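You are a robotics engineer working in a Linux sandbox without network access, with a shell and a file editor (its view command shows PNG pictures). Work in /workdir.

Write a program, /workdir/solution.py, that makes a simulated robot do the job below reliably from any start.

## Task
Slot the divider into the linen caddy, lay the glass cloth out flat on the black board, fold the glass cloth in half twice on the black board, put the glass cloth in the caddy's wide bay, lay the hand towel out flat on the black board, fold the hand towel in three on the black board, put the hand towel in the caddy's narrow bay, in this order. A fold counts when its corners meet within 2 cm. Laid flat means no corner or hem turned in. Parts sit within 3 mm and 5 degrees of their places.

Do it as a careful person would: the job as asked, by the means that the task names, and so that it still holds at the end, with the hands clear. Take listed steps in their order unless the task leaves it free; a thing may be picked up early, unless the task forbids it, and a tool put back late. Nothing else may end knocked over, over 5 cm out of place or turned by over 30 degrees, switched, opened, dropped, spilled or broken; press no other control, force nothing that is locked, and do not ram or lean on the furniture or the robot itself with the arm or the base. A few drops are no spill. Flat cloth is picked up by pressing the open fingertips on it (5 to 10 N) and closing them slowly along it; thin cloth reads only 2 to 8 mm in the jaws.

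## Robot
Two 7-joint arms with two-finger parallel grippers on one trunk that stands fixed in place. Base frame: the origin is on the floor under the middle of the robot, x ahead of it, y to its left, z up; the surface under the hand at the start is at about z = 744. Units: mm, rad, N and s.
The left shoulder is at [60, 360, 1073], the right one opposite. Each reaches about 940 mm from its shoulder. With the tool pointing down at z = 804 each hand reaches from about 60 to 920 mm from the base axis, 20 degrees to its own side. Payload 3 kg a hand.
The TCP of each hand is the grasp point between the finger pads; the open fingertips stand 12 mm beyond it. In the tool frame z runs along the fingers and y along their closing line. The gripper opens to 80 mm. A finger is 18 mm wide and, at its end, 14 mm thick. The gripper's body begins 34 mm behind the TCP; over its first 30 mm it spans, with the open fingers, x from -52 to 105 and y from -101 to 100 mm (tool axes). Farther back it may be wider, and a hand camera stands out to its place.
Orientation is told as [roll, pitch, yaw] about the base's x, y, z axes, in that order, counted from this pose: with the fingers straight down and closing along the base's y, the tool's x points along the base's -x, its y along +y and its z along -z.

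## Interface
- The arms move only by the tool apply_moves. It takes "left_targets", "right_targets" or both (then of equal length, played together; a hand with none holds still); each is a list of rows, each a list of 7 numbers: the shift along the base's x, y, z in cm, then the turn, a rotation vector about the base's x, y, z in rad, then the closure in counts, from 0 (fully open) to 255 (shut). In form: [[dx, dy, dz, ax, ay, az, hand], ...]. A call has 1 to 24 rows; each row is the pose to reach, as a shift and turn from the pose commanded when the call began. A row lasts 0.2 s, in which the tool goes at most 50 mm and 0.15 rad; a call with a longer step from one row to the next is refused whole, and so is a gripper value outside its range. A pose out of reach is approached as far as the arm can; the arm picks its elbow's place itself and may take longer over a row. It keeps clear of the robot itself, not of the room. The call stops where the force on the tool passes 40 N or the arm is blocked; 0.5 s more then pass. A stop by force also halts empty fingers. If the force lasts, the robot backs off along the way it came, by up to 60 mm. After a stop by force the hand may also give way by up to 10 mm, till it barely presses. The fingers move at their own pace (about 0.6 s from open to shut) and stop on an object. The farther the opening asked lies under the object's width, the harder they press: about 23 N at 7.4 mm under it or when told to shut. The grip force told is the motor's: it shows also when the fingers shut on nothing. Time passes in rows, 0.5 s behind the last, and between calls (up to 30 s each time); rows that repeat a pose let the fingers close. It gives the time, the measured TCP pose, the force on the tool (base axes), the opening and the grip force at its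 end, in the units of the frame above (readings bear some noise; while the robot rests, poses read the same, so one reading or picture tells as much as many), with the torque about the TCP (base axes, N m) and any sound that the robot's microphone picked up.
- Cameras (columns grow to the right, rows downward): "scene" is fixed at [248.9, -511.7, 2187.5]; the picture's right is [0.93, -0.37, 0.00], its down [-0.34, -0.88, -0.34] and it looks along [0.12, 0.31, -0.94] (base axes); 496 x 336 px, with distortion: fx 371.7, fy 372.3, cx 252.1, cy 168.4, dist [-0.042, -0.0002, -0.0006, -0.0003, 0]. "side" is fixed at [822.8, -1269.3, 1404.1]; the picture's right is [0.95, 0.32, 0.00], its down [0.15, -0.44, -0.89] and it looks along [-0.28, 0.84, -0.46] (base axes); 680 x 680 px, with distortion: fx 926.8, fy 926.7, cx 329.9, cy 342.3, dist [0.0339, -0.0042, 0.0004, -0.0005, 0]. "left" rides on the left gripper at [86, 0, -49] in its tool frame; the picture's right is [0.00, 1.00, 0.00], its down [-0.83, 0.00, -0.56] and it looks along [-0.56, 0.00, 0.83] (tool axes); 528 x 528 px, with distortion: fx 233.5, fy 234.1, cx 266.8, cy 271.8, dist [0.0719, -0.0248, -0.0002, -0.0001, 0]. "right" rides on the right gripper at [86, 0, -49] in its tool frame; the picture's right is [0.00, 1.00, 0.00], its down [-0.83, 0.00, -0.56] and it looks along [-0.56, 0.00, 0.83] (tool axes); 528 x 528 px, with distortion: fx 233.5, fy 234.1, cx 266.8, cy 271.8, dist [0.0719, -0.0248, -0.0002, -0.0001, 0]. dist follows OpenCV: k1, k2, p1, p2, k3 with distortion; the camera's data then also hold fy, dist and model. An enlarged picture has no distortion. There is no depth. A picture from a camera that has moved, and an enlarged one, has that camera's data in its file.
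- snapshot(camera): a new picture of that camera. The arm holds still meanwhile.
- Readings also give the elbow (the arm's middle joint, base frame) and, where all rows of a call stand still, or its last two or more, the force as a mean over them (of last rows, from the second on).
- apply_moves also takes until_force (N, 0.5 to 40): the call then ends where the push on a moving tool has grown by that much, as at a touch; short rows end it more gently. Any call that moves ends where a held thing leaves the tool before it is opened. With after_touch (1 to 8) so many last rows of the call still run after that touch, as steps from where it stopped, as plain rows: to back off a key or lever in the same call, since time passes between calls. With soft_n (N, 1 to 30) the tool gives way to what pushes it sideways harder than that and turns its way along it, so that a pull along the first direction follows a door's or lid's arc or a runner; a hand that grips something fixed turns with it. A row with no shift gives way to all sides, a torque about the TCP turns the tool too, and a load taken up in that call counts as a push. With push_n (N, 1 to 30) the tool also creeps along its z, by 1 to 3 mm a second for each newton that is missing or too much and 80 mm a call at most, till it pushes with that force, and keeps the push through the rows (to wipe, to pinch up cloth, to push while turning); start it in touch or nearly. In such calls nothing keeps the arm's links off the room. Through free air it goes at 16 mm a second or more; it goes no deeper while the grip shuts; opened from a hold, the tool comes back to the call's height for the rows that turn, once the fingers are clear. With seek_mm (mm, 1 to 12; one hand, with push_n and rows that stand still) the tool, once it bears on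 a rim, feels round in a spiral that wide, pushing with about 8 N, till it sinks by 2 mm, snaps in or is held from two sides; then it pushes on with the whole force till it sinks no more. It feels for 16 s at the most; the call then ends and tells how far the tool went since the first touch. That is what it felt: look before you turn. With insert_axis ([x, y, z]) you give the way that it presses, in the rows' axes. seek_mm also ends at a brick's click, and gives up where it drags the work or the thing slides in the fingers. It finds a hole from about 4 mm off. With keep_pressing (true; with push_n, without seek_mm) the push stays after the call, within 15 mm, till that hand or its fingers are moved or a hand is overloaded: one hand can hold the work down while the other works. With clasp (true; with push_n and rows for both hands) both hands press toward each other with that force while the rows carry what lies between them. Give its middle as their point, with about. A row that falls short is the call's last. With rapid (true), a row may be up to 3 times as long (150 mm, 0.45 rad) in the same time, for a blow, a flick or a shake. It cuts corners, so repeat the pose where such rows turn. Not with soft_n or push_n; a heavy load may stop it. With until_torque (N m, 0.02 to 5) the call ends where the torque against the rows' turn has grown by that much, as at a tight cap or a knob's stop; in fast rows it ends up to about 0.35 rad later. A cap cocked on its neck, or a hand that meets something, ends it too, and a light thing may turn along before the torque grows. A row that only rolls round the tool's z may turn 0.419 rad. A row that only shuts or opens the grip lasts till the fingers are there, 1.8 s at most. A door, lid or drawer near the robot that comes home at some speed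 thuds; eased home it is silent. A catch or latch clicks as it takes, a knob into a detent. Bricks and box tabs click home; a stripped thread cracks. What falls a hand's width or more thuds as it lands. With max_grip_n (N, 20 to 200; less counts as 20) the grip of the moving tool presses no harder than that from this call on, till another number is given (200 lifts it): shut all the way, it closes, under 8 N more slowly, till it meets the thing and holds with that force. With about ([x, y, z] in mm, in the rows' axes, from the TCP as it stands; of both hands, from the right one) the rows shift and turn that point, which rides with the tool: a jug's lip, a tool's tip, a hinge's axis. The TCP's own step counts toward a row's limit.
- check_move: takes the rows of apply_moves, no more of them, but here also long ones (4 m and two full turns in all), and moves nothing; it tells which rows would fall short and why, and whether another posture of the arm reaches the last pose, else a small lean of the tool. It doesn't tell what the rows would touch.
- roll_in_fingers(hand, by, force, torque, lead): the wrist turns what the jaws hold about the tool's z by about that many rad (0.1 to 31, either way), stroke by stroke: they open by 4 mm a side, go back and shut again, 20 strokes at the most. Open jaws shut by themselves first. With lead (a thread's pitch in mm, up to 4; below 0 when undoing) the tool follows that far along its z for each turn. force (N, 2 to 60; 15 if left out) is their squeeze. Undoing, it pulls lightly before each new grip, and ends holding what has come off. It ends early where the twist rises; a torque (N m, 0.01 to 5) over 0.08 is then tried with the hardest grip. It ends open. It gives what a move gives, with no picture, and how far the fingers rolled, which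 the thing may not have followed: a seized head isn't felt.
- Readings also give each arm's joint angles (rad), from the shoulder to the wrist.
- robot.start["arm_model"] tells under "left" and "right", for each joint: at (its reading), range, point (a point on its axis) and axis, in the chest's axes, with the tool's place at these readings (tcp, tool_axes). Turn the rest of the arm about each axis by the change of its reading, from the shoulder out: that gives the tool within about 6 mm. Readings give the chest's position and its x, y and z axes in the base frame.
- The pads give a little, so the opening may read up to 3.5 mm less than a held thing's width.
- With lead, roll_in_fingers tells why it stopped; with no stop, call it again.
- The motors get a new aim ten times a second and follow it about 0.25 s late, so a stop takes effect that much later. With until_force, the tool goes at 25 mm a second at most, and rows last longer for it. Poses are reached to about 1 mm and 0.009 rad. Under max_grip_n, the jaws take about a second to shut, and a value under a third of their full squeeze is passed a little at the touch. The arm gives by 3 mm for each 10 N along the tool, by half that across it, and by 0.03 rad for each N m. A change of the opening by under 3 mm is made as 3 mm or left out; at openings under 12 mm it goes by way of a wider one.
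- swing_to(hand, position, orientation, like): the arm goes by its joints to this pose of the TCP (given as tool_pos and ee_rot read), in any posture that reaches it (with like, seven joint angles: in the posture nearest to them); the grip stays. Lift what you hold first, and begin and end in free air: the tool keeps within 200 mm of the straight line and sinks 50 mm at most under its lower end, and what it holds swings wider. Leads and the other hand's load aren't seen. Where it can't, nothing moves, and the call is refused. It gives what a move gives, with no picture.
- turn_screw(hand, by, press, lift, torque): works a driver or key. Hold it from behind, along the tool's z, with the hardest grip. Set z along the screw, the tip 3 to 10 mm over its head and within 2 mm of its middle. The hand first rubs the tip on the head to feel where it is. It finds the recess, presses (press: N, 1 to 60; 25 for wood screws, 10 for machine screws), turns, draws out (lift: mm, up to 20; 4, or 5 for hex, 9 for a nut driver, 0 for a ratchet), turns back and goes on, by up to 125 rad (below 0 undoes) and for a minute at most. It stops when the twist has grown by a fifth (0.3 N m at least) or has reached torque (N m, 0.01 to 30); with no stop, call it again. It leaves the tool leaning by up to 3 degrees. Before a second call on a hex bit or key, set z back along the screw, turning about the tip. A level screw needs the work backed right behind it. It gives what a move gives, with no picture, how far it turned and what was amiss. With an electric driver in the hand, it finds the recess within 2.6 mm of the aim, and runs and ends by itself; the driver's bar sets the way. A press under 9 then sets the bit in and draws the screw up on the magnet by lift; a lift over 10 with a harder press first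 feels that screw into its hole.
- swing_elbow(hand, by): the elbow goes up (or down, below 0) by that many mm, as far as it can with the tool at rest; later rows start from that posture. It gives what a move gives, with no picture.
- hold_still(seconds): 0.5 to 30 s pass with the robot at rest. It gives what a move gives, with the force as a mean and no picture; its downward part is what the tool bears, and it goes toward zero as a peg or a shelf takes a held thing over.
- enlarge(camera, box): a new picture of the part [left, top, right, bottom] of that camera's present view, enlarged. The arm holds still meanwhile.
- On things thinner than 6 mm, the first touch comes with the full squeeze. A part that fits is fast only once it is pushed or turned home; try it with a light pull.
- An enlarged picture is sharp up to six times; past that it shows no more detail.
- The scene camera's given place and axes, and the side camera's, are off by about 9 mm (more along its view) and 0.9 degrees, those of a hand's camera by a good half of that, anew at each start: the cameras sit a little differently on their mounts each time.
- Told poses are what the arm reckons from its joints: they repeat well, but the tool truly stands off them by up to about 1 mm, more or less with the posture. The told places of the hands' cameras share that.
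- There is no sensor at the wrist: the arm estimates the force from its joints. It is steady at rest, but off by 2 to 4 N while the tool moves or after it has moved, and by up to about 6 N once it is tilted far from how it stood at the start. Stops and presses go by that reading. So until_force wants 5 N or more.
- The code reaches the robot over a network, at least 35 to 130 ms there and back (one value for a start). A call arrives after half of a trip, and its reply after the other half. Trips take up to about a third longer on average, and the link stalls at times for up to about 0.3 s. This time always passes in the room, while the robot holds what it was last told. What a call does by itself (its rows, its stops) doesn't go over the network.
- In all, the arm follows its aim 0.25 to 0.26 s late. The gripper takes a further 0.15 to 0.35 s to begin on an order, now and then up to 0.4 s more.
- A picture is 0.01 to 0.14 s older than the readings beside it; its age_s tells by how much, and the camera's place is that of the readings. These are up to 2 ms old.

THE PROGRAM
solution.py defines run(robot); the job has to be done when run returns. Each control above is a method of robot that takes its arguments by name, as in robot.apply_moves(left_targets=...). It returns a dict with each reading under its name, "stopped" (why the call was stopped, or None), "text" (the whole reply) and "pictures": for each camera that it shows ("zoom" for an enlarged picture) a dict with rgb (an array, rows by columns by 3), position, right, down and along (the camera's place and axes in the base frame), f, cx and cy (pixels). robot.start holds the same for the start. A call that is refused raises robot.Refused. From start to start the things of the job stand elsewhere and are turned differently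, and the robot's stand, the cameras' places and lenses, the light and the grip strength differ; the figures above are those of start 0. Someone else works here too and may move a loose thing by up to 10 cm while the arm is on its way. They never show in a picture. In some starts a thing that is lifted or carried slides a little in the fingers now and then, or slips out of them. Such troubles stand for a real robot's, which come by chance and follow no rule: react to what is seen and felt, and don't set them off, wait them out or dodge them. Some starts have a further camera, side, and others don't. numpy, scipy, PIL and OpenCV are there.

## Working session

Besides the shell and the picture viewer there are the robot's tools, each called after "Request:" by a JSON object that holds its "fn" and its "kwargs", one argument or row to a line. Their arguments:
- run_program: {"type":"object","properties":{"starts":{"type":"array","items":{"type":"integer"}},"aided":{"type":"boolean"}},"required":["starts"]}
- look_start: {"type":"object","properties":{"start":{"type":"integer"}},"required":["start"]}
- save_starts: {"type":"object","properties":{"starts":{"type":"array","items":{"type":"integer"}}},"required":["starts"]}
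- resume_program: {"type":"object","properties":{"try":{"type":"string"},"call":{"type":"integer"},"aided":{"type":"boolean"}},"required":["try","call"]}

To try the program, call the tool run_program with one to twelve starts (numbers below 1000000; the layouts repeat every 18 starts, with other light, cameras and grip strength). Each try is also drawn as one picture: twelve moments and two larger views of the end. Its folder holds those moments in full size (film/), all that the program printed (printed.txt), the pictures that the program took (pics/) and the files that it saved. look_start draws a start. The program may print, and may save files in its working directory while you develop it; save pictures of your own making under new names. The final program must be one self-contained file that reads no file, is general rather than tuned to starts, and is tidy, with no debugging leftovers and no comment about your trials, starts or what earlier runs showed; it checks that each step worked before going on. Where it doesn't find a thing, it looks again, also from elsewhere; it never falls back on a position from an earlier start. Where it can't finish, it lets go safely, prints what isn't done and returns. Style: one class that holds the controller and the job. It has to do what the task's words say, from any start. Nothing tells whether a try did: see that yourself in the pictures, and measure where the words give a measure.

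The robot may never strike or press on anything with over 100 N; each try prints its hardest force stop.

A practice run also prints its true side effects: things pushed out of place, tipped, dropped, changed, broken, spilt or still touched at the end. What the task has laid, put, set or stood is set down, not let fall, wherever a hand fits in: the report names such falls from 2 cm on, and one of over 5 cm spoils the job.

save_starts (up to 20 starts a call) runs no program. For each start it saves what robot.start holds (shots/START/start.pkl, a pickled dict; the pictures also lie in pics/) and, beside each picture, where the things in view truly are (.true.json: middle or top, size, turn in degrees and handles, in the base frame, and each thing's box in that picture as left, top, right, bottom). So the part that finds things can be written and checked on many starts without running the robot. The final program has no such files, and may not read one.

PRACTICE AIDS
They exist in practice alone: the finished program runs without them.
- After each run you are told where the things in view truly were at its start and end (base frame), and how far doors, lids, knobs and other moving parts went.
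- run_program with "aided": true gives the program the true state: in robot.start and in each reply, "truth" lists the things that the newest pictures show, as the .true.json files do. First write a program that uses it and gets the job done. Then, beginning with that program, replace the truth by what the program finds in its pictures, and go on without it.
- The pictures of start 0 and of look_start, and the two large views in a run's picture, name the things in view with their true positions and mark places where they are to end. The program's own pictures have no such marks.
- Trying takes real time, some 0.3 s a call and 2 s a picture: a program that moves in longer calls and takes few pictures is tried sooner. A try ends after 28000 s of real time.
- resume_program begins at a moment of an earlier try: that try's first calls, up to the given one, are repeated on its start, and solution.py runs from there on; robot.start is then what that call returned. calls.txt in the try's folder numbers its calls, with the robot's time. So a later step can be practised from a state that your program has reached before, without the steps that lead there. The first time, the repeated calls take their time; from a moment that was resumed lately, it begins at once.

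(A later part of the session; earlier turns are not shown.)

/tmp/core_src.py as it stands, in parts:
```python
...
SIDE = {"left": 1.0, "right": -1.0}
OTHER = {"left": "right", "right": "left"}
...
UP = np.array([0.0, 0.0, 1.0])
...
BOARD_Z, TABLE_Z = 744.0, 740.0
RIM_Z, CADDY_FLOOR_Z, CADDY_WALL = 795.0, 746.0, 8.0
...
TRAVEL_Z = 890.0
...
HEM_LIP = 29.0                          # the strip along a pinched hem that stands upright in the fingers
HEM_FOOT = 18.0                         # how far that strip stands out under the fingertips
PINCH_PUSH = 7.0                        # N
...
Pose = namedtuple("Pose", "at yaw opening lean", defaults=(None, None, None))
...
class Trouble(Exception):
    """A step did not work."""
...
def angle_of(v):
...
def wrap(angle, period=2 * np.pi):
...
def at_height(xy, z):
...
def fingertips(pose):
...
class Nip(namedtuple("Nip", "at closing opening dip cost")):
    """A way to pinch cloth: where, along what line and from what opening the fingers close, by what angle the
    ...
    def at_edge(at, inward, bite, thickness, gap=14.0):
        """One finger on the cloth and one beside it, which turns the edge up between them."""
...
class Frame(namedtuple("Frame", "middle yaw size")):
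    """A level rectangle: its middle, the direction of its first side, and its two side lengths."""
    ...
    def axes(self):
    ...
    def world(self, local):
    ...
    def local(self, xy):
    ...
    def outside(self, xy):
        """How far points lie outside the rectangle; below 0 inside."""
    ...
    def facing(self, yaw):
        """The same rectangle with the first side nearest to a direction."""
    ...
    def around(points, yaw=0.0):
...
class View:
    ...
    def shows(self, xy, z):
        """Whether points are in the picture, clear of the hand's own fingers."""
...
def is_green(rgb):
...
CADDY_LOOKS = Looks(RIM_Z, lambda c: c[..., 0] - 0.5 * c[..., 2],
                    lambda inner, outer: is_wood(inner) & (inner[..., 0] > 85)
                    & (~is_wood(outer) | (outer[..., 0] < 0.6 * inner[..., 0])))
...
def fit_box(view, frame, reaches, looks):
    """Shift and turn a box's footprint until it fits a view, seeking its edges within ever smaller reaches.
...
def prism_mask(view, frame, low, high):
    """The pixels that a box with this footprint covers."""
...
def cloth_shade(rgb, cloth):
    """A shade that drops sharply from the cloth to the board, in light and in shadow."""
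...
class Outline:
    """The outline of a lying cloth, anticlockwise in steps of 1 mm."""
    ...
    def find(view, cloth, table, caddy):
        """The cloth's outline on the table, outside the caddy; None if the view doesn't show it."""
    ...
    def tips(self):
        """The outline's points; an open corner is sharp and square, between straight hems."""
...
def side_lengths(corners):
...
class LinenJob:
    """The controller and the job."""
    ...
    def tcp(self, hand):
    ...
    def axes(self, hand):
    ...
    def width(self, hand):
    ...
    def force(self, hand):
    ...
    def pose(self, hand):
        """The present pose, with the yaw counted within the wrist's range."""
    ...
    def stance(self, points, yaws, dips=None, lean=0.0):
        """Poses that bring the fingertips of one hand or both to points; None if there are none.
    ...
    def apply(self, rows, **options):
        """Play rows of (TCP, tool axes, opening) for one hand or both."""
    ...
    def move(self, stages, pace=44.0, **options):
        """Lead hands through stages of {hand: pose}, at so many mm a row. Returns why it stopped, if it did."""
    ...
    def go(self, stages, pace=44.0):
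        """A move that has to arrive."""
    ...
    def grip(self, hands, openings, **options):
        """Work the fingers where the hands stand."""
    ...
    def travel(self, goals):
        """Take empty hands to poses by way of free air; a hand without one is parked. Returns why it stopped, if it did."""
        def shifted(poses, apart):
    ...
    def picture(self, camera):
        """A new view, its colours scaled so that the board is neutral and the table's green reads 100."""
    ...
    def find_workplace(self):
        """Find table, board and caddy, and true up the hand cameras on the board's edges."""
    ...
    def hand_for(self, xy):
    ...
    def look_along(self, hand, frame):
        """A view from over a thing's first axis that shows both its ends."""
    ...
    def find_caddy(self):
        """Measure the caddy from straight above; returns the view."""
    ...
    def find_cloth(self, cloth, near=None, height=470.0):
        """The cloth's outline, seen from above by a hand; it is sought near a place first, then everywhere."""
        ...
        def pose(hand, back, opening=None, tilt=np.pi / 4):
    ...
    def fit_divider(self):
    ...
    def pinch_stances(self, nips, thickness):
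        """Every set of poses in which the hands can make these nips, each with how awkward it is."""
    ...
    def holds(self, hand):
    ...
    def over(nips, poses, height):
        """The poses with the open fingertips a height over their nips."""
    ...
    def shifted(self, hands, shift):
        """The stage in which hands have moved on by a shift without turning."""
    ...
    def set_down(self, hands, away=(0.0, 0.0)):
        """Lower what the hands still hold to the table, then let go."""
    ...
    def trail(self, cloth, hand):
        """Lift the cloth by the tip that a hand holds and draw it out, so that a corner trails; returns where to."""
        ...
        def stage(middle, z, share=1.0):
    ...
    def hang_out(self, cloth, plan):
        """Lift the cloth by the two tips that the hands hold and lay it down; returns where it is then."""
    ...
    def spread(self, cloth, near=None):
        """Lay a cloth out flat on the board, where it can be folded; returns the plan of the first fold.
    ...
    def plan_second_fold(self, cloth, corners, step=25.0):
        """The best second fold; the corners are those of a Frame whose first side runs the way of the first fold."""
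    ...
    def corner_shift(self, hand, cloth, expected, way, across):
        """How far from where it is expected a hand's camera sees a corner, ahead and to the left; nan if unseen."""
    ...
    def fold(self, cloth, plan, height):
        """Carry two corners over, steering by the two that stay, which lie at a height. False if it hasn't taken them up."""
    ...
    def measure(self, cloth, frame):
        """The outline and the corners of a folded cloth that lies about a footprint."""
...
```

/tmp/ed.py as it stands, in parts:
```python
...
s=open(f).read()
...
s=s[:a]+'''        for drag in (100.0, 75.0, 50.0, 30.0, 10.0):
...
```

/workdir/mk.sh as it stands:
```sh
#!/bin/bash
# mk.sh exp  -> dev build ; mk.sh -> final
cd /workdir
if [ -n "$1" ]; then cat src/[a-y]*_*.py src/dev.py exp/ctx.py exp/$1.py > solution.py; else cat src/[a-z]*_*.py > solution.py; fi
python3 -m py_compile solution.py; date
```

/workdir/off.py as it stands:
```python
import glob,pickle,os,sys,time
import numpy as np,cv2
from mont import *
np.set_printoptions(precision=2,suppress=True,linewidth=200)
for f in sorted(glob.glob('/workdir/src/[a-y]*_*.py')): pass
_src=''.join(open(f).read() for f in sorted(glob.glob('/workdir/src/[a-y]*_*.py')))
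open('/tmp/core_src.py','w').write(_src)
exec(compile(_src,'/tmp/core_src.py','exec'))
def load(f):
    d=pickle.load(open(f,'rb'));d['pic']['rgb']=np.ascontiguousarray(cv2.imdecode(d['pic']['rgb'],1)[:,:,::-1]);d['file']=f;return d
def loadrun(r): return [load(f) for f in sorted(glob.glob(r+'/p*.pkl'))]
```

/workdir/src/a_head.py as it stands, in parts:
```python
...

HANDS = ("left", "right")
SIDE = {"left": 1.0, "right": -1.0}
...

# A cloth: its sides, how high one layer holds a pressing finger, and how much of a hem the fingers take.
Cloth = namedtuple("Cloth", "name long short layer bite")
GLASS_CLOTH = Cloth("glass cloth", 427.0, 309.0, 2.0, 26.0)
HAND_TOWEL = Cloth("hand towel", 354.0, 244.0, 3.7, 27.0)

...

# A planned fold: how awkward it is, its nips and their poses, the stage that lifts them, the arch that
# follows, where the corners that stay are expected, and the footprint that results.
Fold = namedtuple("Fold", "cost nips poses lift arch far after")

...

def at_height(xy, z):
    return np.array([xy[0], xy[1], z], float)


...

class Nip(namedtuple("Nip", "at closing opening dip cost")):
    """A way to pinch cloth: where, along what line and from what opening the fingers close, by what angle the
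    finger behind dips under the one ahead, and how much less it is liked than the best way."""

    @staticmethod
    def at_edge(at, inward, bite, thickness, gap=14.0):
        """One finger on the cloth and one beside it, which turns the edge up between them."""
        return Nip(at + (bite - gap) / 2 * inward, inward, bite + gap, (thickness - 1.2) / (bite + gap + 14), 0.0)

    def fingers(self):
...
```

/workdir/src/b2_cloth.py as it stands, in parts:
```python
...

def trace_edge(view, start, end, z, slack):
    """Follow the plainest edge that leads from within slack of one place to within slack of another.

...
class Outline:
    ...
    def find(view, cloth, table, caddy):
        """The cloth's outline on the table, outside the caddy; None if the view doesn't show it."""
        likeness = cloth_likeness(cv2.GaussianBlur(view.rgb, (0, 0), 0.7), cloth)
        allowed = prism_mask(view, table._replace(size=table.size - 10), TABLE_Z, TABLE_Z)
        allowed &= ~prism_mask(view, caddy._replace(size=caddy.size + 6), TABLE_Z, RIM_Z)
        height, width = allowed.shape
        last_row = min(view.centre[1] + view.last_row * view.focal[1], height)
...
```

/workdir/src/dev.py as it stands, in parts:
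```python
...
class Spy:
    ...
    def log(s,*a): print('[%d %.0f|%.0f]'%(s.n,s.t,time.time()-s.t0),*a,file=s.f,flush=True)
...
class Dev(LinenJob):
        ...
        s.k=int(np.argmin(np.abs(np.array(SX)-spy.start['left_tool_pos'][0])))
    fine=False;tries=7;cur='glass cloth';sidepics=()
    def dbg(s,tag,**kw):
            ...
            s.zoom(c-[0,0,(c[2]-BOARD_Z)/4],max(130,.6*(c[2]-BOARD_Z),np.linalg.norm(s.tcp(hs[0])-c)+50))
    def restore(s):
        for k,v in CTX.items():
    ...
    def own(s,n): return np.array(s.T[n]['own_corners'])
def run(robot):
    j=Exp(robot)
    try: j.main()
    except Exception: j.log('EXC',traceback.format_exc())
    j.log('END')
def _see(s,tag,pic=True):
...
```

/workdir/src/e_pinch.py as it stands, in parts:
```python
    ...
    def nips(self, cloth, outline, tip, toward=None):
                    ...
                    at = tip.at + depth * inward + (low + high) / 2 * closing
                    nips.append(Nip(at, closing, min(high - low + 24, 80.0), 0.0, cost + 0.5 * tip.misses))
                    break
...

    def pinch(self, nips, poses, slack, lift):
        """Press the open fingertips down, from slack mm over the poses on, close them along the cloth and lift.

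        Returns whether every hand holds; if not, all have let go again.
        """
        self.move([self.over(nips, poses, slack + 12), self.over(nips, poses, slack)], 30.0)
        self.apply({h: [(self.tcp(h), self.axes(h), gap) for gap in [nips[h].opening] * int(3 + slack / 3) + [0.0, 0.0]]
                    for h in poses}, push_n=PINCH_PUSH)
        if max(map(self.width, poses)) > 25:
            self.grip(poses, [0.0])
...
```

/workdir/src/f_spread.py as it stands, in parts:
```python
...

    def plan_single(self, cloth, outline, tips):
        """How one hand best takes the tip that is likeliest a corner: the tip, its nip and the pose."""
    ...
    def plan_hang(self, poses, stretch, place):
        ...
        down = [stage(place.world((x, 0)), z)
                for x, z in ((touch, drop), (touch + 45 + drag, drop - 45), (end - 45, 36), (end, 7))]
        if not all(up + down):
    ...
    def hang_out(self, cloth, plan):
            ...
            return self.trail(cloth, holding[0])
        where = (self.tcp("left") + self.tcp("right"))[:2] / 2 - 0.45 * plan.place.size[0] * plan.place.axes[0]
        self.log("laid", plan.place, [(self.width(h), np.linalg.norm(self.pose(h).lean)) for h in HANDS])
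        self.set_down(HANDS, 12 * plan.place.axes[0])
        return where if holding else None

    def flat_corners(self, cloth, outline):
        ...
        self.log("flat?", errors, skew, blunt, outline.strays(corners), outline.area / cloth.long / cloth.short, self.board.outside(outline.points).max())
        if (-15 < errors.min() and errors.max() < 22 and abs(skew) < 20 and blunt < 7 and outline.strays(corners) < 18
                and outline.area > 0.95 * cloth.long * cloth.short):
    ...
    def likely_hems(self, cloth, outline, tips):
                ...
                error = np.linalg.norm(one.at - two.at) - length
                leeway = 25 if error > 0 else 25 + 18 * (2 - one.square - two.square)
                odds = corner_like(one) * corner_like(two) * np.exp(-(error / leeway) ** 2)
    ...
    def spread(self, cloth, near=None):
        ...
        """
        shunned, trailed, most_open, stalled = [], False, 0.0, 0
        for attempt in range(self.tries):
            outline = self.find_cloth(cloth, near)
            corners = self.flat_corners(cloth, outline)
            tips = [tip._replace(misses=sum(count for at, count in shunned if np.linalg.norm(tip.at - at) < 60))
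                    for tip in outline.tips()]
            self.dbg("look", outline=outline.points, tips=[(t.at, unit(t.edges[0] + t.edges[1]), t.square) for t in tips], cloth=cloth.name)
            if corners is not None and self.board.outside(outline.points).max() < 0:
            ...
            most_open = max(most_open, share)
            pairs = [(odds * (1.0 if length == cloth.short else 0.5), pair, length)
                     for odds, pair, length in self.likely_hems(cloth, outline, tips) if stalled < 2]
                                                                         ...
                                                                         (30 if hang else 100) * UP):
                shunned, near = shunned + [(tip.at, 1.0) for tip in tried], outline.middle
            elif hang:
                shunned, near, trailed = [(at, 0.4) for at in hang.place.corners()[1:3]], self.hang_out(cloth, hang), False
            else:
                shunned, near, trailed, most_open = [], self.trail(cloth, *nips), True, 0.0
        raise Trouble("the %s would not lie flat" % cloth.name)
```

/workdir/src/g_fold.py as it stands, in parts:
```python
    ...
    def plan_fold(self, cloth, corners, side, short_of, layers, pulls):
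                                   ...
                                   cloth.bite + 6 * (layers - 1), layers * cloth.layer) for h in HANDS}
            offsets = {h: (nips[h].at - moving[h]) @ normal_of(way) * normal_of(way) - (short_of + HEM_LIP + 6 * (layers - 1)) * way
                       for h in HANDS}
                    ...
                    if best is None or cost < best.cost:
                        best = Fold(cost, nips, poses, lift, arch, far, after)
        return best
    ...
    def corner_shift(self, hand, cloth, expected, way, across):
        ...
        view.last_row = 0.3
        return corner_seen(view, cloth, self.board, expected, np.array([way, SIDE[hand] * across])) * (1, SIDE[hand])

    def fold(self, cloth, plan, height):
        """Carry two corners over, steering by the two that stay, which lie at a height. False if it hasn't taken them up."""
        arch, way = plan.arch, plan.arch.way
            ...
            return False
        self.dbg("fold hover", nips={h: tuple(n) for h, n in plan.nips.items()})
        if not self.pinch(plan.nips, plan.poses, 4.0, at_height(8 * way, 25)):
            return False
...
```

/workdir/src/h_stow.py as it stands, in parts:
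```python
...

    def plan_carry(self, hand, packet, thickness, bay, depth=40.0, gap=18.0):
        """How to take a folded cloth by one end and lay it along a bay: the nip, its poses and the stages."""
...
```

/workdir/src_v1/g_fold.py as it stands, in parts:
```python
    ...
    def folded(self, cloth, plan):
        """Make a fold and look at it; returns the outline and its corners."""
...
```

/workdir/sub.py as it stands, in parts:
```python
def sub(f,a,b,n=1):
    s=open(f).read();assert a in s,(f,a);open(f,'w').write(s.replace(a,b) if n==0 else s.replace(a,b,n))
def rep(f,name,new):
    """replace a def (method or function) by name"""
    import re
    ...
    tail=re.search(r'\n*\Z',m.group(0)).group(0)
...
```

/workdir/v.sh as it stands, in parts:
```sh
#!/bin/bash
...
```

View /workdir/view/a.png

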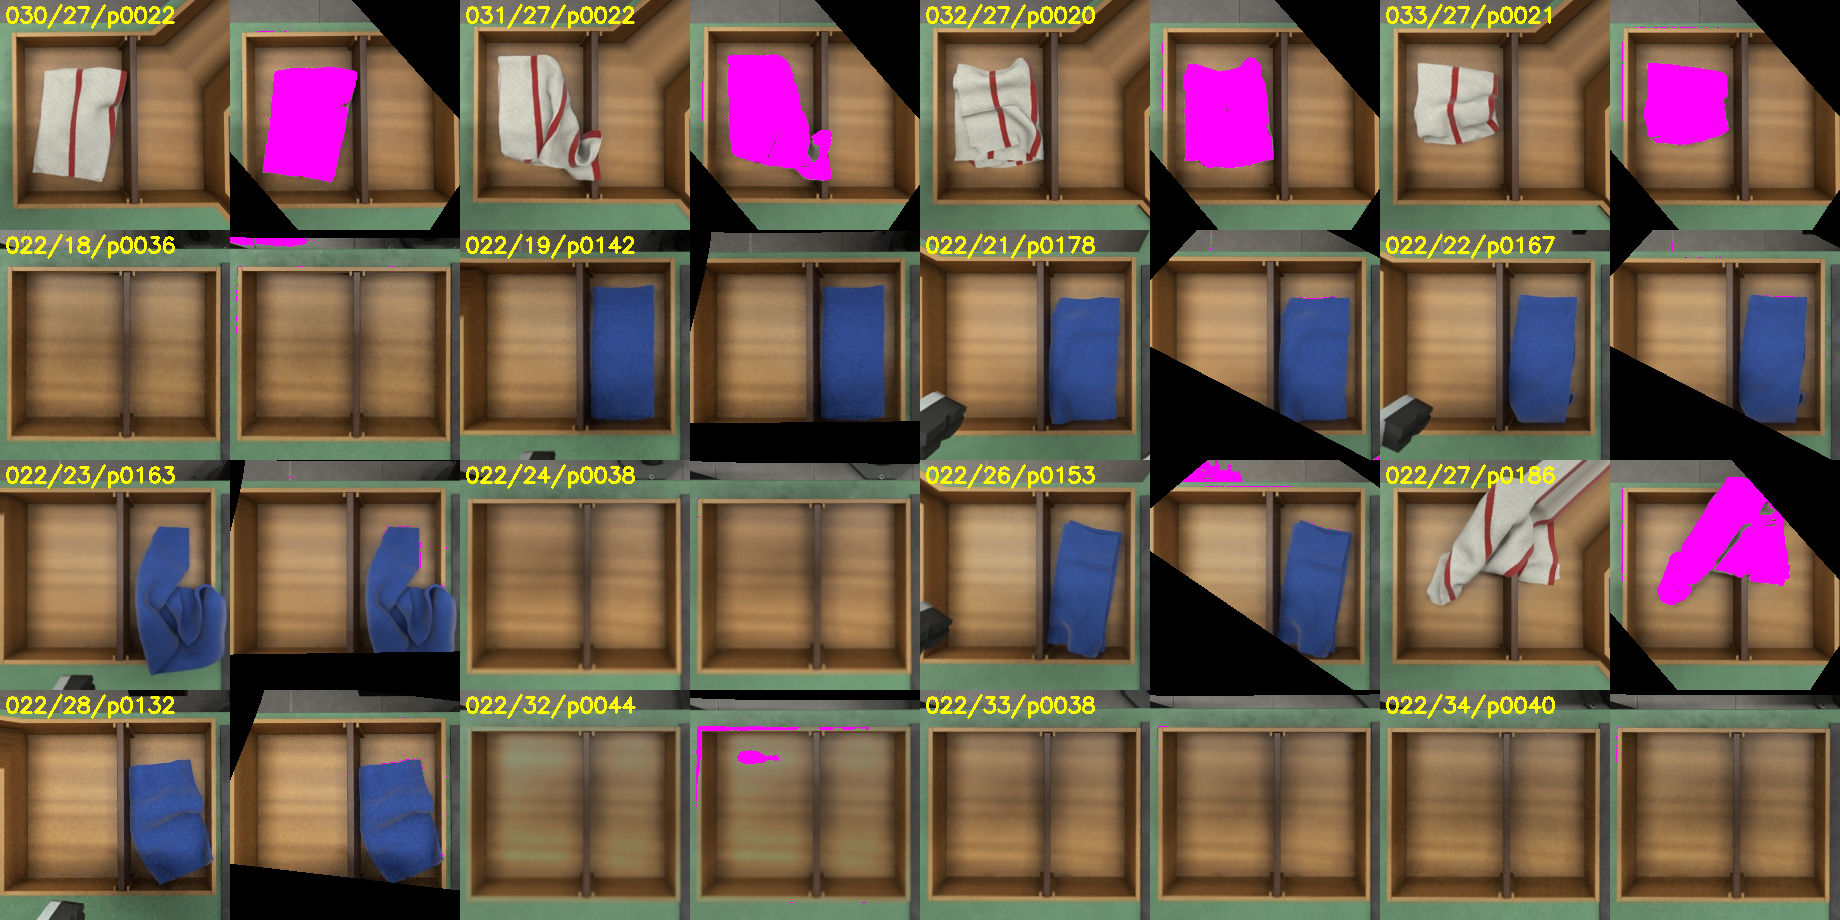

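```bash
cd /workdir && cp -r src src_b29 && cat > /tmp/p.py <<'EOF'
from sub import *
A,B,C,D,E,F,G,H=['src/'+n+'.py' for n in 'a_head b2_cloth c_motion d_look e_pinch f_spread g_fold h_stow'.split()]
sub(A,'''# A cloth: its sides, how high one layer holds a pressing finger, and how much of a hem the fingers take.
Cloth = namedtuple("Cloth", "name long short layer bite")
GLASS_CLOTH = Cloth("glass cloth", 427.0, 309.0, 2.0, 26.0)
HAND_TOWEL = Cloth("hand towel", 354.0, 244.0, 3.7, 27.0)''','''# A cloth: its sides, how thick one layer is, how much of a hem the fingers take, and its layers once folded.
Cloth = namedtuple("Cloth", "name long short layer bite layers")
GLASS_CLOTH = Cloth("glass cloth", 427.0, 309.0, 2.0, 26.0, 4)
HAND_TOWEL = Cloth("hand towel", 354.0, 244.0, 3.7, 27.0, 3)''')
sub(A,'''# A planned fold: how awkward it is, its nips and their poses, the stage that lifts them, the arch that
# follows, where the corners that stay are expected, and the footprint that results.
Fold = namedtuple("Fold", "cost nips poses lift arch far after")''','''# A planned fold: how awkward it is, the corners that move, their nips and poses, the stage that lifts them,
# the arch that follows, where the corners that stay are expected, and the footprint that results.
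Fold = namedtuple("Fold", "cost near nips poses lift arch far after")

# A planned carry of a folded cloth: how awkward it is, the packet with its first side toward the end that is
# held, the nip and its pose, the stages that lift it, and the direction and yaw with which it is laid down.
Carry = namedtuple("Carry", "cost packet nips poses up way yaw")''')
sub(A,'''class Nip(namedtuple("Nip", "at closing opening dip cost")):
    """A way to pinch cloth: where, along what line and from what opening the fingers close, by what angle the
    finger behind dips under the one ahead, and how much less it is liked than the best way."""''','''class Nip(namedtuple("Nip", "at closing opening dip cost astride", defaults=(0.0, 0.0, False))):
    """A way to pinch cloth: where, along what line and from what opening the fingers close, by what angle the
    finger behind dips under the one ahead, how much less it is liked than the best way, and whether both
    fingers stand beside the cloth."""''')
sub(A,"(thickness - 1.2) / (bite + gap + 14), 0.0)","(thickness - 1.2) / (bite + gap + 14))")
rep(B,'corner_seen','''
def hem_seen(view, cloth, board, expected, outward, lines, reach=90.0):
    """How far beyond a point the cloth's outermost edge lies, on those of some lines beside it that show one."""
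    ticks = np.arange(-reach, reach + 1)
    grid = expected[:2] + ticks[:, None, None] * outward + lines
    colours = cv2.blur(view.colours(grid, expected[2]), (3, 2))
    seen = view.shows(grid, expected[2]) & (board.outside(grid) < 18)
    shade = cloth_shade(colours, cloth)
    drop = np.minimum(shade[2:-6], shade[:-8]) - np.maximum(shade[6:-2], shade[8:])
    edges = (drop > 0.17) & seen[:-8] & seen[8:] & ~is_green(colours[:-8])
    return [ticks[np.flatnonzero(line)[-1] + 2] for line in edges.T if line.any()]


def corner_seen(view, cloth, board, expected, ways):
    """How far a corner of the cloth lies from a point, in the two directions that lead out of the cloth; nan if unseen."""
    def edge(outward, along, lines):
        found = hem_seen(view, cloth, board, expected, outward, np.outer(lines, along))
        return np.median(found) if len(found) > 5 else np.nan

    ahead = edge(*ways, np.arange(-50.0, 0.0))
    return np.array([ahead, np.nan if np.isnan(ahead) else edge(*ways[::-1], ahead + np.arange(-20.0, -4.0))])
''')
sub(B,"The cloth's outline on the table, outside the caddy; None","The cloth's outline on the table or in the caddy; None")
sub(B,"        allowed &= ~prism_mask(view, caddy._replace(size=caddy.size + 6), TABLE_Z, RIM_Z)\n","        likeness -= 0.18 * (cloth is GLASS_CLOTH) * prism_mask(view, caddy._replace(size=caddy.size + 10), TABLE_Z, RIM_Z)\n")
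# pinch
sub(E,"0.0, cost + 0.5 * tip.misses))","0.0, cost + 0.5 * tip.misses, True))")
sub(E,'''        self.move([self.over(nips, poses, slack + 12), self.over(nips, poses, slack)], 30.0)
        self.apply({h: [(self.tcp(h), self.axes(h), gap) for gap in [nips[h].opening] * int(3 + slack / 3) + [0.0, 0.0]]
                    for h in poses}, push_n=PINCH_PUSH)
''','''        if any(nip.astride for nip in nips.values()):
            self.press(nips, poses, slack)
            self.apply({h: [(self.tcp(h) + (0.4 if nip.astride else -self.sunk[h]) * UP, self.axes(h), gap)
                            for gap in (nip.opening, 0.0, 0.0)] for h, nip in nips.items()})
        else:
            self.press(nips, poses, slack, [0.0, 0.0])
''')
sub(E,'''    def pinch(self, nips, poses, slack, lift):
        """Press the open fingertips down, from slack mm over the poses on, close them along the cloth and lift.
''','''    def press(self, nips, poses, slack, then=()):
        """Press the open fingertips down, from slack mm over the poses on; then go through some openings."""
        self.move([self.over(nips, poses, slack + 12), self.over(nips, poses, slack)], 30.0)
        self.apply({h: [(self.tcp(h), self.axes(h), gap) for gap in [nips[h].opening] * int(3 + slack / 3) + list(then)]
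                    for h in poses}, push_n=PINCH_PUSH)

    def pinch(self, nips, poses, slack, lift):
        """Press the open fingertips down, close them along the cloth and lift.
''')
rep(E,'lay_hem','''
    def lay_hem(self, hands, way, stroke=33.0):
        """Let go of a hem that stands upright on its foot under the hands, and tip it over forward."""
        def stages(*steps):
            return [self.stance({h: fingertips(pose) + at_height(ahead * way, up) for h, pose in start.items()},
                                {h: pose.yaw for h, pose in start.items()}) or self.shifted(hands, 0.0) for ahead, up in steps]

        start = {h: self.pose(h) for h in hands}
        self.move(stages((12, -4)), 12.0)
        self.dbg("tilted")
        self.grip(hands, [max(map(self.width, hands)) + 16])
        self.dbg("opened")
        self.move(stages((stroke, -0.38 * stroke)), 12.0)
        self.dbg("stroked")
        self.move([self.shifted(hands, height * UP) for height in (28, 110)])

    def slide(self, start, goal, thickness):
        """Press on folded cloth and slide it from one footprint to another."""
        swing, options = wrap(goal.yaw - start.yaw), []
        for hand, closing in product(HANDS, start.axes):
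            nips = {hand: Nip(start.middle, closing, 70.0)}
            for cost, poses in self.pinch_stances(nips, thickness):
                end = self.stance({hand: at_height(goal.middle, fingertips(poses[hand])[2])}, {hand: poses[hand].yaw + swing},
                                  {hand: np.zeros(3)})
                if end:
                    options.append((cost + 2 * np.linalg.norm(end[hand].lean) + 0.05 * abs(end[hand].yaw), hand, nips, poses, end))
        if not options:
            raise Trouble("the cloth lies out of reach")
        _, hand, nips, poses, end = min(options, key=lambda option: option[0])
        if not self.travel(self.over(nips, poses, 70)):
            self.press(nips, poses, 7.0)
            sunk = (poses[hand].at - self.tcp(hand))[2] + self.sunk[hand]
            self.move([{hand: end[hand]._replace(at=end[hand].at - sunk * UP)}], 20.0, push_n=PINCH_PUSH - 1)
            self.log("slid", fingertips(self.pose(hand)), self.force(hand))
            self.move([self.shifted([hand], 100 * UP)])
''')
# hang
sub(F,"(end - 45, 36), (end, 7))]","(end - 40, HEM_FOOT + 28), (end, HEM_FOOT))]")
sub(F,'''        self.set_down(HANDS, 12 * plan.place.axes[0])
''','''        if self.tcp("left")[2] < RIM_Z and all(abs(self.axes(h)[:2, 1] @ way) > 0.85 and self.width(h) < 2 * cloth.layer for h in HANDS):
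            self.lay_hem(HANDS, way)
        else:
            self.move([self.shifted(HANDS, at_height(10 * way, -10))])
            self.set_down(HANDS, 12 * way)
''')
sub(F,"        where = (self.tcp(\"left\") + self.tcp(\"right\"))[:2] / 2 - 0.45 * plan.place.size[0] * plan.place.axes[0]","        way = plan.place.axes[0]\n        where = (self.tcp(\"left\") + self.tcp(\"right\"))[:2] / 2 - 0.45 * plan.place.size[0] * way")
sub(F,"(-15 < errors.min() and errors.max() < 22","(-16 < errors.min() and errors.max() < 18")
sub(F,"leeway = 25 if error > 0 else 25 + 18 * (2 - one.square - two.square)","leeway = 20 if error > 0 else 14 + 24 * (2 - one.square - two.square)")
sub(F,"        shunned, trailed, most_open, stalled = [], False, 0.0, 0\n","        shunned, held, trailed, most_open, stalled = [], [], False, 0.0, 0\n")
sub(F,'''            tips = [tip._replace(misses=sum(count for at, count in shunned if np.linalg.norm(tip.at - at) < 60))
                    for tip in outline.tips()]
''','''            tips = [tip._replace(misses=count_near(shunned, tip.at)) for tip in outline.tips() if self.caddy.outside(tip.at) > 15]
            if not tips or self.caddy.outside(outline.middle) < 0:
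                near, trailed, most_open = self.fetch(cloth, outline), True, 0.0
                continue
''')
sub(F,"pairs = [(odds * (1.0 if length == cloth.short else 0.5), pair, length)","pairs = [(odds * 0.5 ** ((length == cloth.long) + sum(count_near(held, tip.at) for tip in pair)), pair, length)")
sub(F,"shunned + [(tip.at, 1.0) for tip in tried]","shunned + [tip.at for tip in tried]")
sub(F,"shunned, near, trailed = [(at, 0.4) for at in hang.place.corners()[1:3]], self.hang_out(cloth, hang), False","shunned, held, near, trailed = [], hang.place.corners()[1:3], self.hang_out(cloth, hang), False")
sub(F,"shunned, near, trailed, most_open = [], self.trail(cloth, *nips), True, 0.0","shunned, held, near, trailed, most_open = [], [], self.trail(cloth, *nips), True, 0.0")
sub(F,'''    def plan_single(self''','''    def fetch(self, cloth, outline):
        """Take a cloth out of the caddy by the part that is farthest from its edges and the walls; returns where to."""
        hand, ring = self.hand_for(self.caddy.middle), outline.points.astype(np.float32)
        spots = [bay.world(np.array(share) * (bay.size / 2 - (75, 25))) for bay in map(self.bay, (GLASS_CLOTH, HAND_TOWEL))
                 for share in product(np.linspace(-1, 1, 7), repeat=2)]
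        nips = {hand: Nip(max(spots, key=lambda xy: cv2.pointPolygonTest(ring, xy.tolist(), True)), self.caddy.axes[0], 70.0)}
        for _, poses in sorted(self.pinch_stances(nips, 10.0), key=lambda option: option[0])[:1]:
            if not self.travel(self.over(nips, poses, 90)) and self.pinch(nips, poses, 40.0, 160 * UP):
                return self.trail(cloth, hand)
        return outline.middle

    def plan_single(self''')
sub(A,"def at_height(","def count_near(places, xy):\n    return sum(np.linalg.norm(place - xy) < 60 for place in places)\n\n\ndef at_height(")
# fold
sub(G,"best = Fold(cost, nips, poses, lift, arch, far, after)","best = Fold(cost, moving, nips, poses, lift, arch, far, after)")
sub(G,"(short_of + HEM_LIP + 6 * (layers - 1)) * way","(short_of + HEM_LIP + 4 + 14 * (layers - 1)) * way")
sub(G,'''    def fold(self, cloth, plan, height):
        """Carry two corners over, steering by the two that stay, which lie at a height. False if it hasn't taken them up."""''','''    def fold(self, cloth, plan, height, wary):
        """Carry two corners over, steering by the two that stay, which lie at a height.

        False if it hasn't taken them up; if wary, it doesn't try unless it sees them where they were.
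        """''')
sub(G,'''        self.dbg("fold hover", nips={h: tuple(n) for h, n in plan.nips.items()})
        if not self.pinch(plan.nips, plan.poses, 4.0, at_height(8 * way, 25)):''','''        seen = np.array([self.corner_shift(h, cloth, at_height(plan.near[h], BOARD_Z + cloth.layer), -way, across) for h in HANDS])
        self.dbg("fold hover", seen=seen.tolist(), nips={h: tuple(n) for h, n in plan.nips.items()})
        if wary and has_moved(seen) or not self.pinch(plan.nips, plan.poses, 4.0, at_height(8 * way, 25)):''')
sub(B,"def trace_edge(",'''def has_moved(shifts):
    """Whether the shifts of two corners, as corner_seen gives them, are more than errors of sight."""
    return bool(np.any(np.abs(shifts) > 11) or np.isnan(shifts).all(axis=0).any())


def trace_edge(''')
open(G,'a').write('''
    def folded_corners(self, cloth, plan, bulge):
        """The corners of the cloth after a fold, once its size shows that the fold's corners have met."""
        corners = self.measure(cloth, plan.after)[1]
        sides = side_lengths(corners)
        misses = np.hypot(2 * (sides[::2] - plan.after.size[0] - bulge), max(sides[1] - plan.after.size[1], 0))
        self.log("misses", misses, plan.after.size, sides)
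        if misses.max() > self.leeway or sides[1::2].min() < plan.after.size[1] - 25:
            raise Trouble("a fold of the %s is %.0f mm off" % (cloth.name, misses.max()))
        return corners

    def fold_again(self, cloth, first):
        """Make the second fold; returns the packet, its first side leading to an end that has only hems."""
        for attempt in range(7):
            corners = self.folded_corners(cloth, first, 0.6 * cloth.layer)
            plan = self.plan_second_fold(cloth, corners) if self.board.outside(corners).max() < 0 else None
            if plan is None:
                self.slide(Frame.around(corners, first.after.yaw), first.after, 2 * cloth.layer)
            elif self.fold(cloth, plan, 2.5 * cloth.layer, attempt < 3):
                yaw = first.after.yaw + np.pi / 2 * (cloth is HAND_TOWEL)
                return Frame.around(self.folded_corners(cloth, plan, 1.5 * cloth.layer), yaw)
        raise Trouble("the %s can't be taken up for its second fold" % cloth.name)
''')
rep(H,'plan_carry','''
    def laying_stages(self, hand, cloth, length, way, yaw):
        """The stages that lay a hanging packet along its bay, in about a direction; None if they are out of reach."""
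        bay = self.bay(cloth).facing(angle_of(way))
        yaw, drop = yaw + wrap(bay.yaw - angle_of(way)), length - 12
        end = min(length / 2 - HEM_LIP - 8, bay.size[0] / 2 - 63)
        foot = max(end + HEM_LIP - length - 10, 15 - bay.size[0] / 2)
        low = cloth.layers * cloth.layer / 2 + HEM_FOOT
        path = (foot, drop + 80), (foot, drop + 8), (foot + 55, drop - 25), (end - 20, low + 23), (end, low)
        stages = [self.stance({hand: at_height(bay.world((x, 0)), CADDY_FLOOR_Z + z)}, {hand: yaw}) for x, z in path]
        return stages if all(stages) else None

    def plan_carry(self, cloth, packet, thickness):
        """How to take a folded cloth by an end that has only hems and lay it in its bay; None if it can't be done."""
        hand, length, options = self.hand_for(self.caddy.middle), packet.size[0], []
        for held in [packet] + [packet.facing(packet.yaw + np.pi)] * (cloth is HAND_TOWEL):
            nips = {hand: Nip.at_edge(held.world((length / 2, 0)), -held.axes[0], cloth.bite + 5, thickness, 19.0)}
            for cost, poses in self.pinch_stances(nips, thickness / 2):
                up = [self.stance({hand: at_height(held.world((x, 0)), z)}, {hand: poses[hand].yaw}) for x, z in
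                      ((length / 2 - 26, BOARD_Z + 22), (length / 2 - 70, BOARD_Z + 112), (-0.25 * length, RIM_Z + length + 20))]
                for way, laps in product(np.outer((1, -1), self.caddy.axes[0]), (-1, 0, 1)):
                    swing = wrap(angle_of(way) - held.yaw) + 2 * np.pi * laps
                    down = abs(swing) < 4 and all(up) and self.laying_stages(hand, cloth, length, way, poses[hand].yaw + swing)
                    if down:
                        leans = sum(np.linalg.norm(stage[hand].lean) for stage in up + down + down[-1:] * 3)
                        options.append(Carry(cost + 0.15 * abs(swing) + leans / 2, held, nips, poses, up, way, poses[hand].yaw + swing))
        return min(options, key=lambda plan: plan.cost, default=None)

    def take_packet(self, cloth, plan, wary):
        """Pinch a packet's end and lift it; False, with the packet lying as before, unless every layer has come up."""
        (hand,), packet = plan.nips, plan.packet
        (out, left), z = packet.axes, BOARD_Z + cloth.layers * cloth.layer / 2
        if self.travel(self.over(plan.nips, plan.poses, 110)):
            return False
        view = self.picture(hand)
        seen = np.array([corner_seen(view, cloth, self.board, at_height(at, z), np.array([out, side * left]))
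                         for at, side in zip(packet.corners()[1:3], (-1, 1))])
        self.dbg("pair", seen=seen.tolist(), nips={h: tuple(n) for h, n in plan.nips.items()})
        if wary and has_moved(seen) or not self.pinch(plan.nips, plan.poses, 7.0, at_height(-16 * out, 50)):
            return False
        self.move(plan.up[1:2], 25.0)
        lines = np.outer(np.arange(-packet.size[1] / 2, packet.size[1] / 2), left)
        lying = hem_seen(self.picture(hand), cloth, self.board, at_height(packet.world((packet.size[0] / 2, 0)), BOARD_Z), out, lines, 32.0)
        self.dbg("peeled", lying=len(lying), w=self.width(hand))
        if self.holds(hand) and len(lying) < 20:
            return True
        self.move(plan.up[:1], 20.0)
        self.lay_hem([hand], out)
        return False

    def lay_packet(self, cloth, plan):
        """Carry the packet over its bay, follow the caddy if that has been moved, and lay the packet down."""
        (hand,), length = plan.nips, plan.packet.size[0]
        stages = self.laying_stages(hand, cloth, length, plan.way, plan.yaw)
        self.move(plan.up[2:], 30.0)
        for _ in range(3):
            self.move(stages[:1], 30.0)
            if not self.holds(hand):
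                raise Trouble("the %s has slipped" % cloth.name)
            view = self.picture(hand)
            caddy, support = fit_box(view, self.caddy, (110.0, 40.0, 10.0, 4.0), CADDY_LOOKS)
            self.dbg("carry", w=self.width(hand), shift=caddy.middle - self.caddy.middle, support=support.tolist())
            if support.max(axis=1).min() < 8 or np.abs(caddy.corners() - self.caddy.corners()).max() < 9:
                break
            self.caddy = caddy
            stages = self.laying_stages(hand, cloth, length, plan.way, plan.yaw) or stages
        self.go(stages[1:], 20.0)
        self.dbg("carry", w=self.width(hand))
        self.lay_hem([hand], plan.way, 24.0)

    def check_stowed(self, cloth, packet):
        """Make sure that the packet lies within its bay and has kept its shape."""
        self.find_caddy()
        bay = self.bay(cloth)
        outline = Outline.find(self.look_along(self.hand_for(bay.middle), bay), cloth, self.table, self.caddy)
        self.dbg("stowed", over=outline and bay.outside(outline.points).max(), size=outline and Frame.around(outline.points, bay.yaw).size, was=packet.size, area=outline and outline.area / packet.size.prod())
        if outline is None or bay.outside(outline.points).max() > 16 or not 0.85 < outline.area / packet.size.prod() < 1.2:
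            raise Trouble("the %s doesn't lie folded in its bay" % cloth.name)

    def stow(self, cloth, packet):
        size = packet.size
        self.find_caddy()
        for attempt, loft in enumerate((1.08, 1.2, 1.0, 1.35, 1.12, 0.9, 1.28, 1.05, 1.45, 1.15)):
            packet = Frame.around(self.measure(cloth, packet)[1], packet.yaw)
            if np.abs(packet.size - size).max() > 18:
                raise Trouble("the %s has come apart" % cloth.name)
            plan = self.plan_carry(cloth, packet, loft * cloth.layers * cloth.layer)
            if plan is None:
                toward = np.clip(self.board.local(self.caddy.middle), -70, 70)
                self.slide(packet, packet._replace(middle=self.board.world(toward)), cloth.layers * cloth.layer / 2)
            elif self.take_packet(cloth, plan, attempt % 3 < 2):
                self.lay_packet(cloth, plan)
                return self.check_stowed(cloth, packet)
        raise Trouble("the folded %s can't be taken up whole" % cloth.name)
''')
open('src/i_job.py','w').write('''
    # ------------------------------------------------------------------ the job

    def release(self):
        """Set down on the board whatever a hand still holds, and open both hands."""
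        for hand in filter(self.holds, HANDS):
            if self.tcp(hand)[2] > TRAVEL_Z and not self.holds(OTHER[hand]):
                self.move([{hand: Pose(at_height(self.board.world((-60, 60 * SIDE[hand])), self.tcp(hand)[2]))}], 35.0)
        self.set_down(HANDS)

    def put_away(self, cloth, done):
        """Spread, fold and stow a cloth, beginning anew if a step has gone wrong; done counts the steps that hold."""
        near, before = None, len(done)
        for attempt in range(self.rounds):
            del done[before:]
            try:
                first = self.spread(cloth, near)
                done.append("spread")
                near = first.after.middle
                if self.fold(cloth, first, cloth.layer, attempt % 3 < 2):
                    packet = self.fold_again(cloth, first)
                    done.append("folded")
                    self.stow(cloth, packet)
                    done.append("stowed")
                    return
            except (Trouble, self.robot.Refused) as trouble:
                self.log("TROUBLE", trouble)
                near = None
                self.release()
        raise Trouble("the %s has been tried %d times" % (cloth.name, attempt + 1))

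    def work(self):
        done = []
        try:
            self.find_workplace()
            self.fit_divider()
            done.append("fitted")
            for cloth in (GLASS_CLOTH, HAND_TOWEL):
                self.heap = None
                self.put_away(cloth, done)
            self.travel({})
        except (Trouble, self.robot.Refused) as trouble:
            print("Stopped because %s. Not done: %s." % (trouble, "; ".join(STEPS[len(done):])))
            self.release()
            self.travel({})
''')
open('src/z_run.py','w').write('''

def run(robot):
    LinenJob(robot).work()
''')
sub(A,'HANDS = ("left", "right")','''STEPS = ("slot the divider into the caddy", "lay the glass cloth out flat", "fold the glass cloth in half twice",
         "put the glass cloth in the wide bay", "lay the hand towel out flat", "fold the hand towel in three",
         "put the hand towel in the narrow bay")

HANDS = ("left", "right")''')
sub('src/dev.py',"fine=False;tries=7;","fine=False;tries=7;rounds=3;leeway=40;")
sub('src/dev.py',"    def restore(s):","    def put_away(s,c,d): s.cur=c.name;return super().put_away(c,d)\n    def restore(s):")
EOF
PYTHONPATH=. python3 /tmp/p.py && cat > exp/e19.py <<'EOF'
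VAR=0
class Exp(Dev):
    sidepics=('carry','peeled');tries=1;rounds=2
    def main(s):
        s.restore();c=(GLASS_CLOTH,HAND_TOWEL)[VAR//10];s.cur=c.name
        if VAR//10: s.heap=None
        if VAR%10==0: return s.put_away(c,[])
        o=s.find_cloth(c,s.board.middle,380.);P=Frame.around(o.points);P=P.facing(P.yaw+np.pi/2*np.argmax(P.size))
        if P.local(s.own(c.name).mean(0))[0]<0:P=P.facing(P.yaw+np.pi)
        s.dbg('see');Q=Frame(P.middle+[90,20],P.yaw+.5,P.size);s.slide(P,Q,4.)
        s.stow(c,Q)
EOF
./v.sh e19 1
```

```text
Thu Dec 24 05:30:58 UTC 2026
```

Request:
{"fn": "resume_program", "kwargs": {
  "try": "029_start27",
  "call": 185,
  "aided": true
}}

```text
start 27: the program ran to its end; ended at 441 s after 127 calls; force stops 0; side effects: none; picture: runs/040_start27/film.png
truly, at the start (base frame, mm): divider middle [741.0, -730.0, 766.0], turned 18.0 degrees; glass cloth middle [471.0, 39.0, 774.0], its own corners [[492.0, 18.0, 741.0], [493.0, -76.0, 757.0], [534.0, 0.0, 755.0], [405.0, 177.0, 741.0]], 16% lying open; black board top [575.0, -322.0, 744.0], turned -90.0 degrees; caddy's wide bay top [480.0, -836.0, 746.0], turned -90.0 degrees; hand towel middle [689.0, 56.0, 761.0], its own corners [[715.0, 52.0, 743.0], [744.0, -43.0, 765.0], [772.0, 33.0, 761.0], [710.0, 181.0, 746.0]], 31% lying open; caddy's narrow bay top [480.0, -651.0, 746.0], turned -90.0 degrees; linen caddy middle [480.0, -755.0, 767.0], turned -90.0 degrees
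truly, at the end (base frame, mm): divider middle [479.0, -733.0, 772.0], turned 90.0 degrees; glass cloth middle [656.0, -178.0, 748.0], its own corners [[779.0, -159.0, 745.0], [765.0, -167.0, 769.0], [785.0, -175.0, 761.0], [754.0, -149.0, 747.0]], 26% lying open; black board top [575.0, -322.0, 744.0], turned -90.0 degrees; caddy's wide bay top [478.0, -836.0, 746.0], turned -90.0 degrees; hand towel middle [689.0, 56.0, 761.0], its own corners [[715.0, 52.0, 743.0], [744.0, -43.0, 765.0], [772.0, 33.0, 761.0], [710.0, 181.0, 746.0]], 31% lying open; caddy's narrow bay top [478.0, -651.0, 746.0], turned -90.0 degrees
```

```bash
cd /workdir && cat > l.sh <<'EOF'
#!/bin/bash
cat runs/$1/log.txt | sed -E 's/np.float64//g; s/array//g; s/([0-9]\.[0-9]{2})[0-9]+/\1/g; s/[()]//g; s/ +/ /g; s/, /,/g' | tr -d "'" | grep -vE "${2:-first fold}" | cut -c1-${3:-220}
EOF
chmod +x l.sh; ./l.sh '040*'; python3 pv.py 7 250 right,side,left '040*'
```

```text
[3 305|5] DBG see {} [[610,-315,745],[587,-317,759],[607,-330,752],[610,-316,746]] 0.26
[7 312|28] slid [ 578.6 -245.2 748. ] [-2.5 -0.4 6.5]
[10 316|36] caddy Framemiddle=[ 478.1,-755.5],yaw=-5.94e-05,size=[306.,374.] [[25,25],[20,20]]
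[13 319|42] DBG look {sides: [216.5,163.8,229.3,158.3],blunt: 6.74} [[709,-232,745],[690,-245,759],[714,-247,753],[709,-233,746]] 0.26
[15 322|47] DBG pair {seen: [[-6.0,3.5],[-11.0,-2.0]]} [[709,-232,745],[690,-245,759],[714,-247,753],[709,-233,746]] 0.26
[17 326|59] pinched [right,True,5.27,3.1,42.2,7.1]
[18 328|67] lifted [3.1]
[20 330|73] DBG peeled {lying: 97,w: 3.1} [[723,-221,745],[638,-279,855],[648,-293,864],[656,-275,867]] 0.22
[30 337|101] DBG look {sides: [219.2,161.7,228.1,157.9],blunt: 3.84} [[723,-222,745],[709,-230,760],[728,-235,754],[723,-224,746]] 0.27
[32 340|104] DBG pair {seen: [[-6.0,5.0],[-9.0,-2.0]]} [[723,-222,745],[709,-230,760],[728,-235,754],[723,-224,746]] 0.27
[34 344|112] pinched [right,True,5.20,3.8,41.9,7.4]
[35 345|115] lifted [3.8]
[37 346|121] DBG peeled {lying: 127,w: 3.8} [[686,-238,850],[665,-263,855],[688,-266,860],[691,-239,854]] 0.19
[46 354|139] DBG look {sides: [218.7,162.9,227.7,157.8],blunt: 4.22} [[733,-206,746],[721,-219,760],[741,-224,753],[736,-214,746]] 0.27
[48 356|141] DBG pair {seen: [[-6.0,4.5],[-8.0,-3.0]]} [[733,-206,746],[721,-219,760],[741,-224,753],[736,-214,746]] 0.27
[50 361|149] pinched [right,True,3.95,4.2,42.5,6.8]
[51 362|152] lifted [3.8]
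[53 363|158] DBG peeled {lying: 123,w: 3.8} [[689,-232,866],[672,-253,858],[688,-262,866],[692,-244,867]] 0.18
[62 371|177] DBG look {sides: [219. ,160.9,226.7,157.7],blunt: 3.67} [[747,-187,746],[735,-202,760],[757,-206,753],[752,-197,745]] 0.27
[64 374|180] DBG pair {seen: [[-5.0,4.0],[-9.0,-2.5]]} [[747,-187,746],[735,-202,760],[757,-206,753],[752,-197,745]] 0.27
[66 378|186] pinched [right,True,5.73,3.8,42.5,7.9]
[67 379|191] lifted [3.8]
[69 380|198] DBG peeled {lying: 129,w: 3.8} [[710,-205,853],[692,-236,856],[714,-238,861],[719,-206,852]] 0.19
[78 390|235] DBG look {sides: [217.3,161.2,227.1,157.5],blunt: 4.24} [[757,-175,746],[747,-190,759],[768,-194,752],[763,-185,745]] 0.27
[80 392|238] DBG pair {seen: [[-6.0,4.0],[-9.0,-84.0]]} [[757,-175,746],[747,-190,759],[768,-194,752],[763,-185,745]] 0.27
[83 393|242] DBG look {sides: [217.5,161.6,227. ,157.9],blunt: 4.23} [[757,-175,746],[747,-190,759],[768,-194,752],[763,-185,745]] 0.27
[85 396|246] DBG pair {seen: [[-5.0,3.0],[-8.0,-83.0]]} [[757,-175,746],[747,-190,759],[768,-194,752],[763,-185,745]] 0.27
[87 401|256] pinched [right,True,3.94,4.2,41.8,7.6]
[88 402|261] lifted [3.8]
[90 404|267] DBG peeled {lying: 126,w: 3.8} [[722,-187,853],[707,-221,857],[726,-224,863],[730,-188,850]] 0.19
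[99 412|287] DBG look {sides: [218.1,160.8,226.7,157.6],blunt: 4.7} [[769,-158,745],[760,-176,759],[781,-179,751],[775,-170,745]] 0.26
[101 414|290] DBG pair {seen: [[-4.0,3.5],[-8.0,-84.0]]} [[769,-158,745],[760,-176,759],[781,-179,751],[775,-170,745]] 0.26
[104 415|293] DBG look {sides: [218.2,160.6,226.5,157.4],blunt: 4.5} [[769,-158,745],[760,-176,759],[781,-179,751],[775,-170,745]] 0.26
[106 418|296] DBG pair {seen: [[-4.0,3.0],[-8.0,-83.0]]} [[769,-158,745],[760,-176,759],[781,-179,751],[775,-170,745]] 0.26
[109 419|299] DBG look {sides: [218.6,160.3,226.5,157.5],blunt: 4.32} [[769,-158,745],[760,-176,759],[781,-179,751],[775,-170,745]] 0.26
[111 422|302] DBG pair {seen: [[-3.5,3.0],[-8.0,-83.0]]} [[769,-158,745],[760,-176,759],[781,-179,751],[775,-170,745]] 0.26
[113 427|308] pinched [right,True,9.95,3.8,41.8,11.1]
[114 428|312] lifted [2.8]
[116 430|319] DBG peeled {lying: 104,w: 2.8} [[778,-157,745],[723,-203,853],[741,-210,852],[722,-148,810]] 0.23
[125 438|338] DBG look {sides: [218.9,162.8,225.9,158.1],blunt: 3.76} [[779,-159,745],[765,-167,769],[785,-175,761],[754,-149,747]] 0.26
[127 440|341] DBG pair {seen: [[-5.0,11.0],[-10.0,-84.0]]} [[779,-159,745],[765,-167,769],[785,-175,761],[754,-149,747]] 0.26
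[127 440|341] EXC Traceback most recent call last:
 File "solution.py",line 1900,in run
 try: j.main
 ~~~~~~^^
 File "solution.py",line 1921,in main
 s.stowc,Q
 ~~~~~~^^^^^
 File "solution.py",line 1794,in stow
 raise Trouble"the folded %s cant be taken up whole" % cloth.name
<run_path>.Trouble: the folded glass cloth cant be taken up whole

[127 440|341] END
46
```

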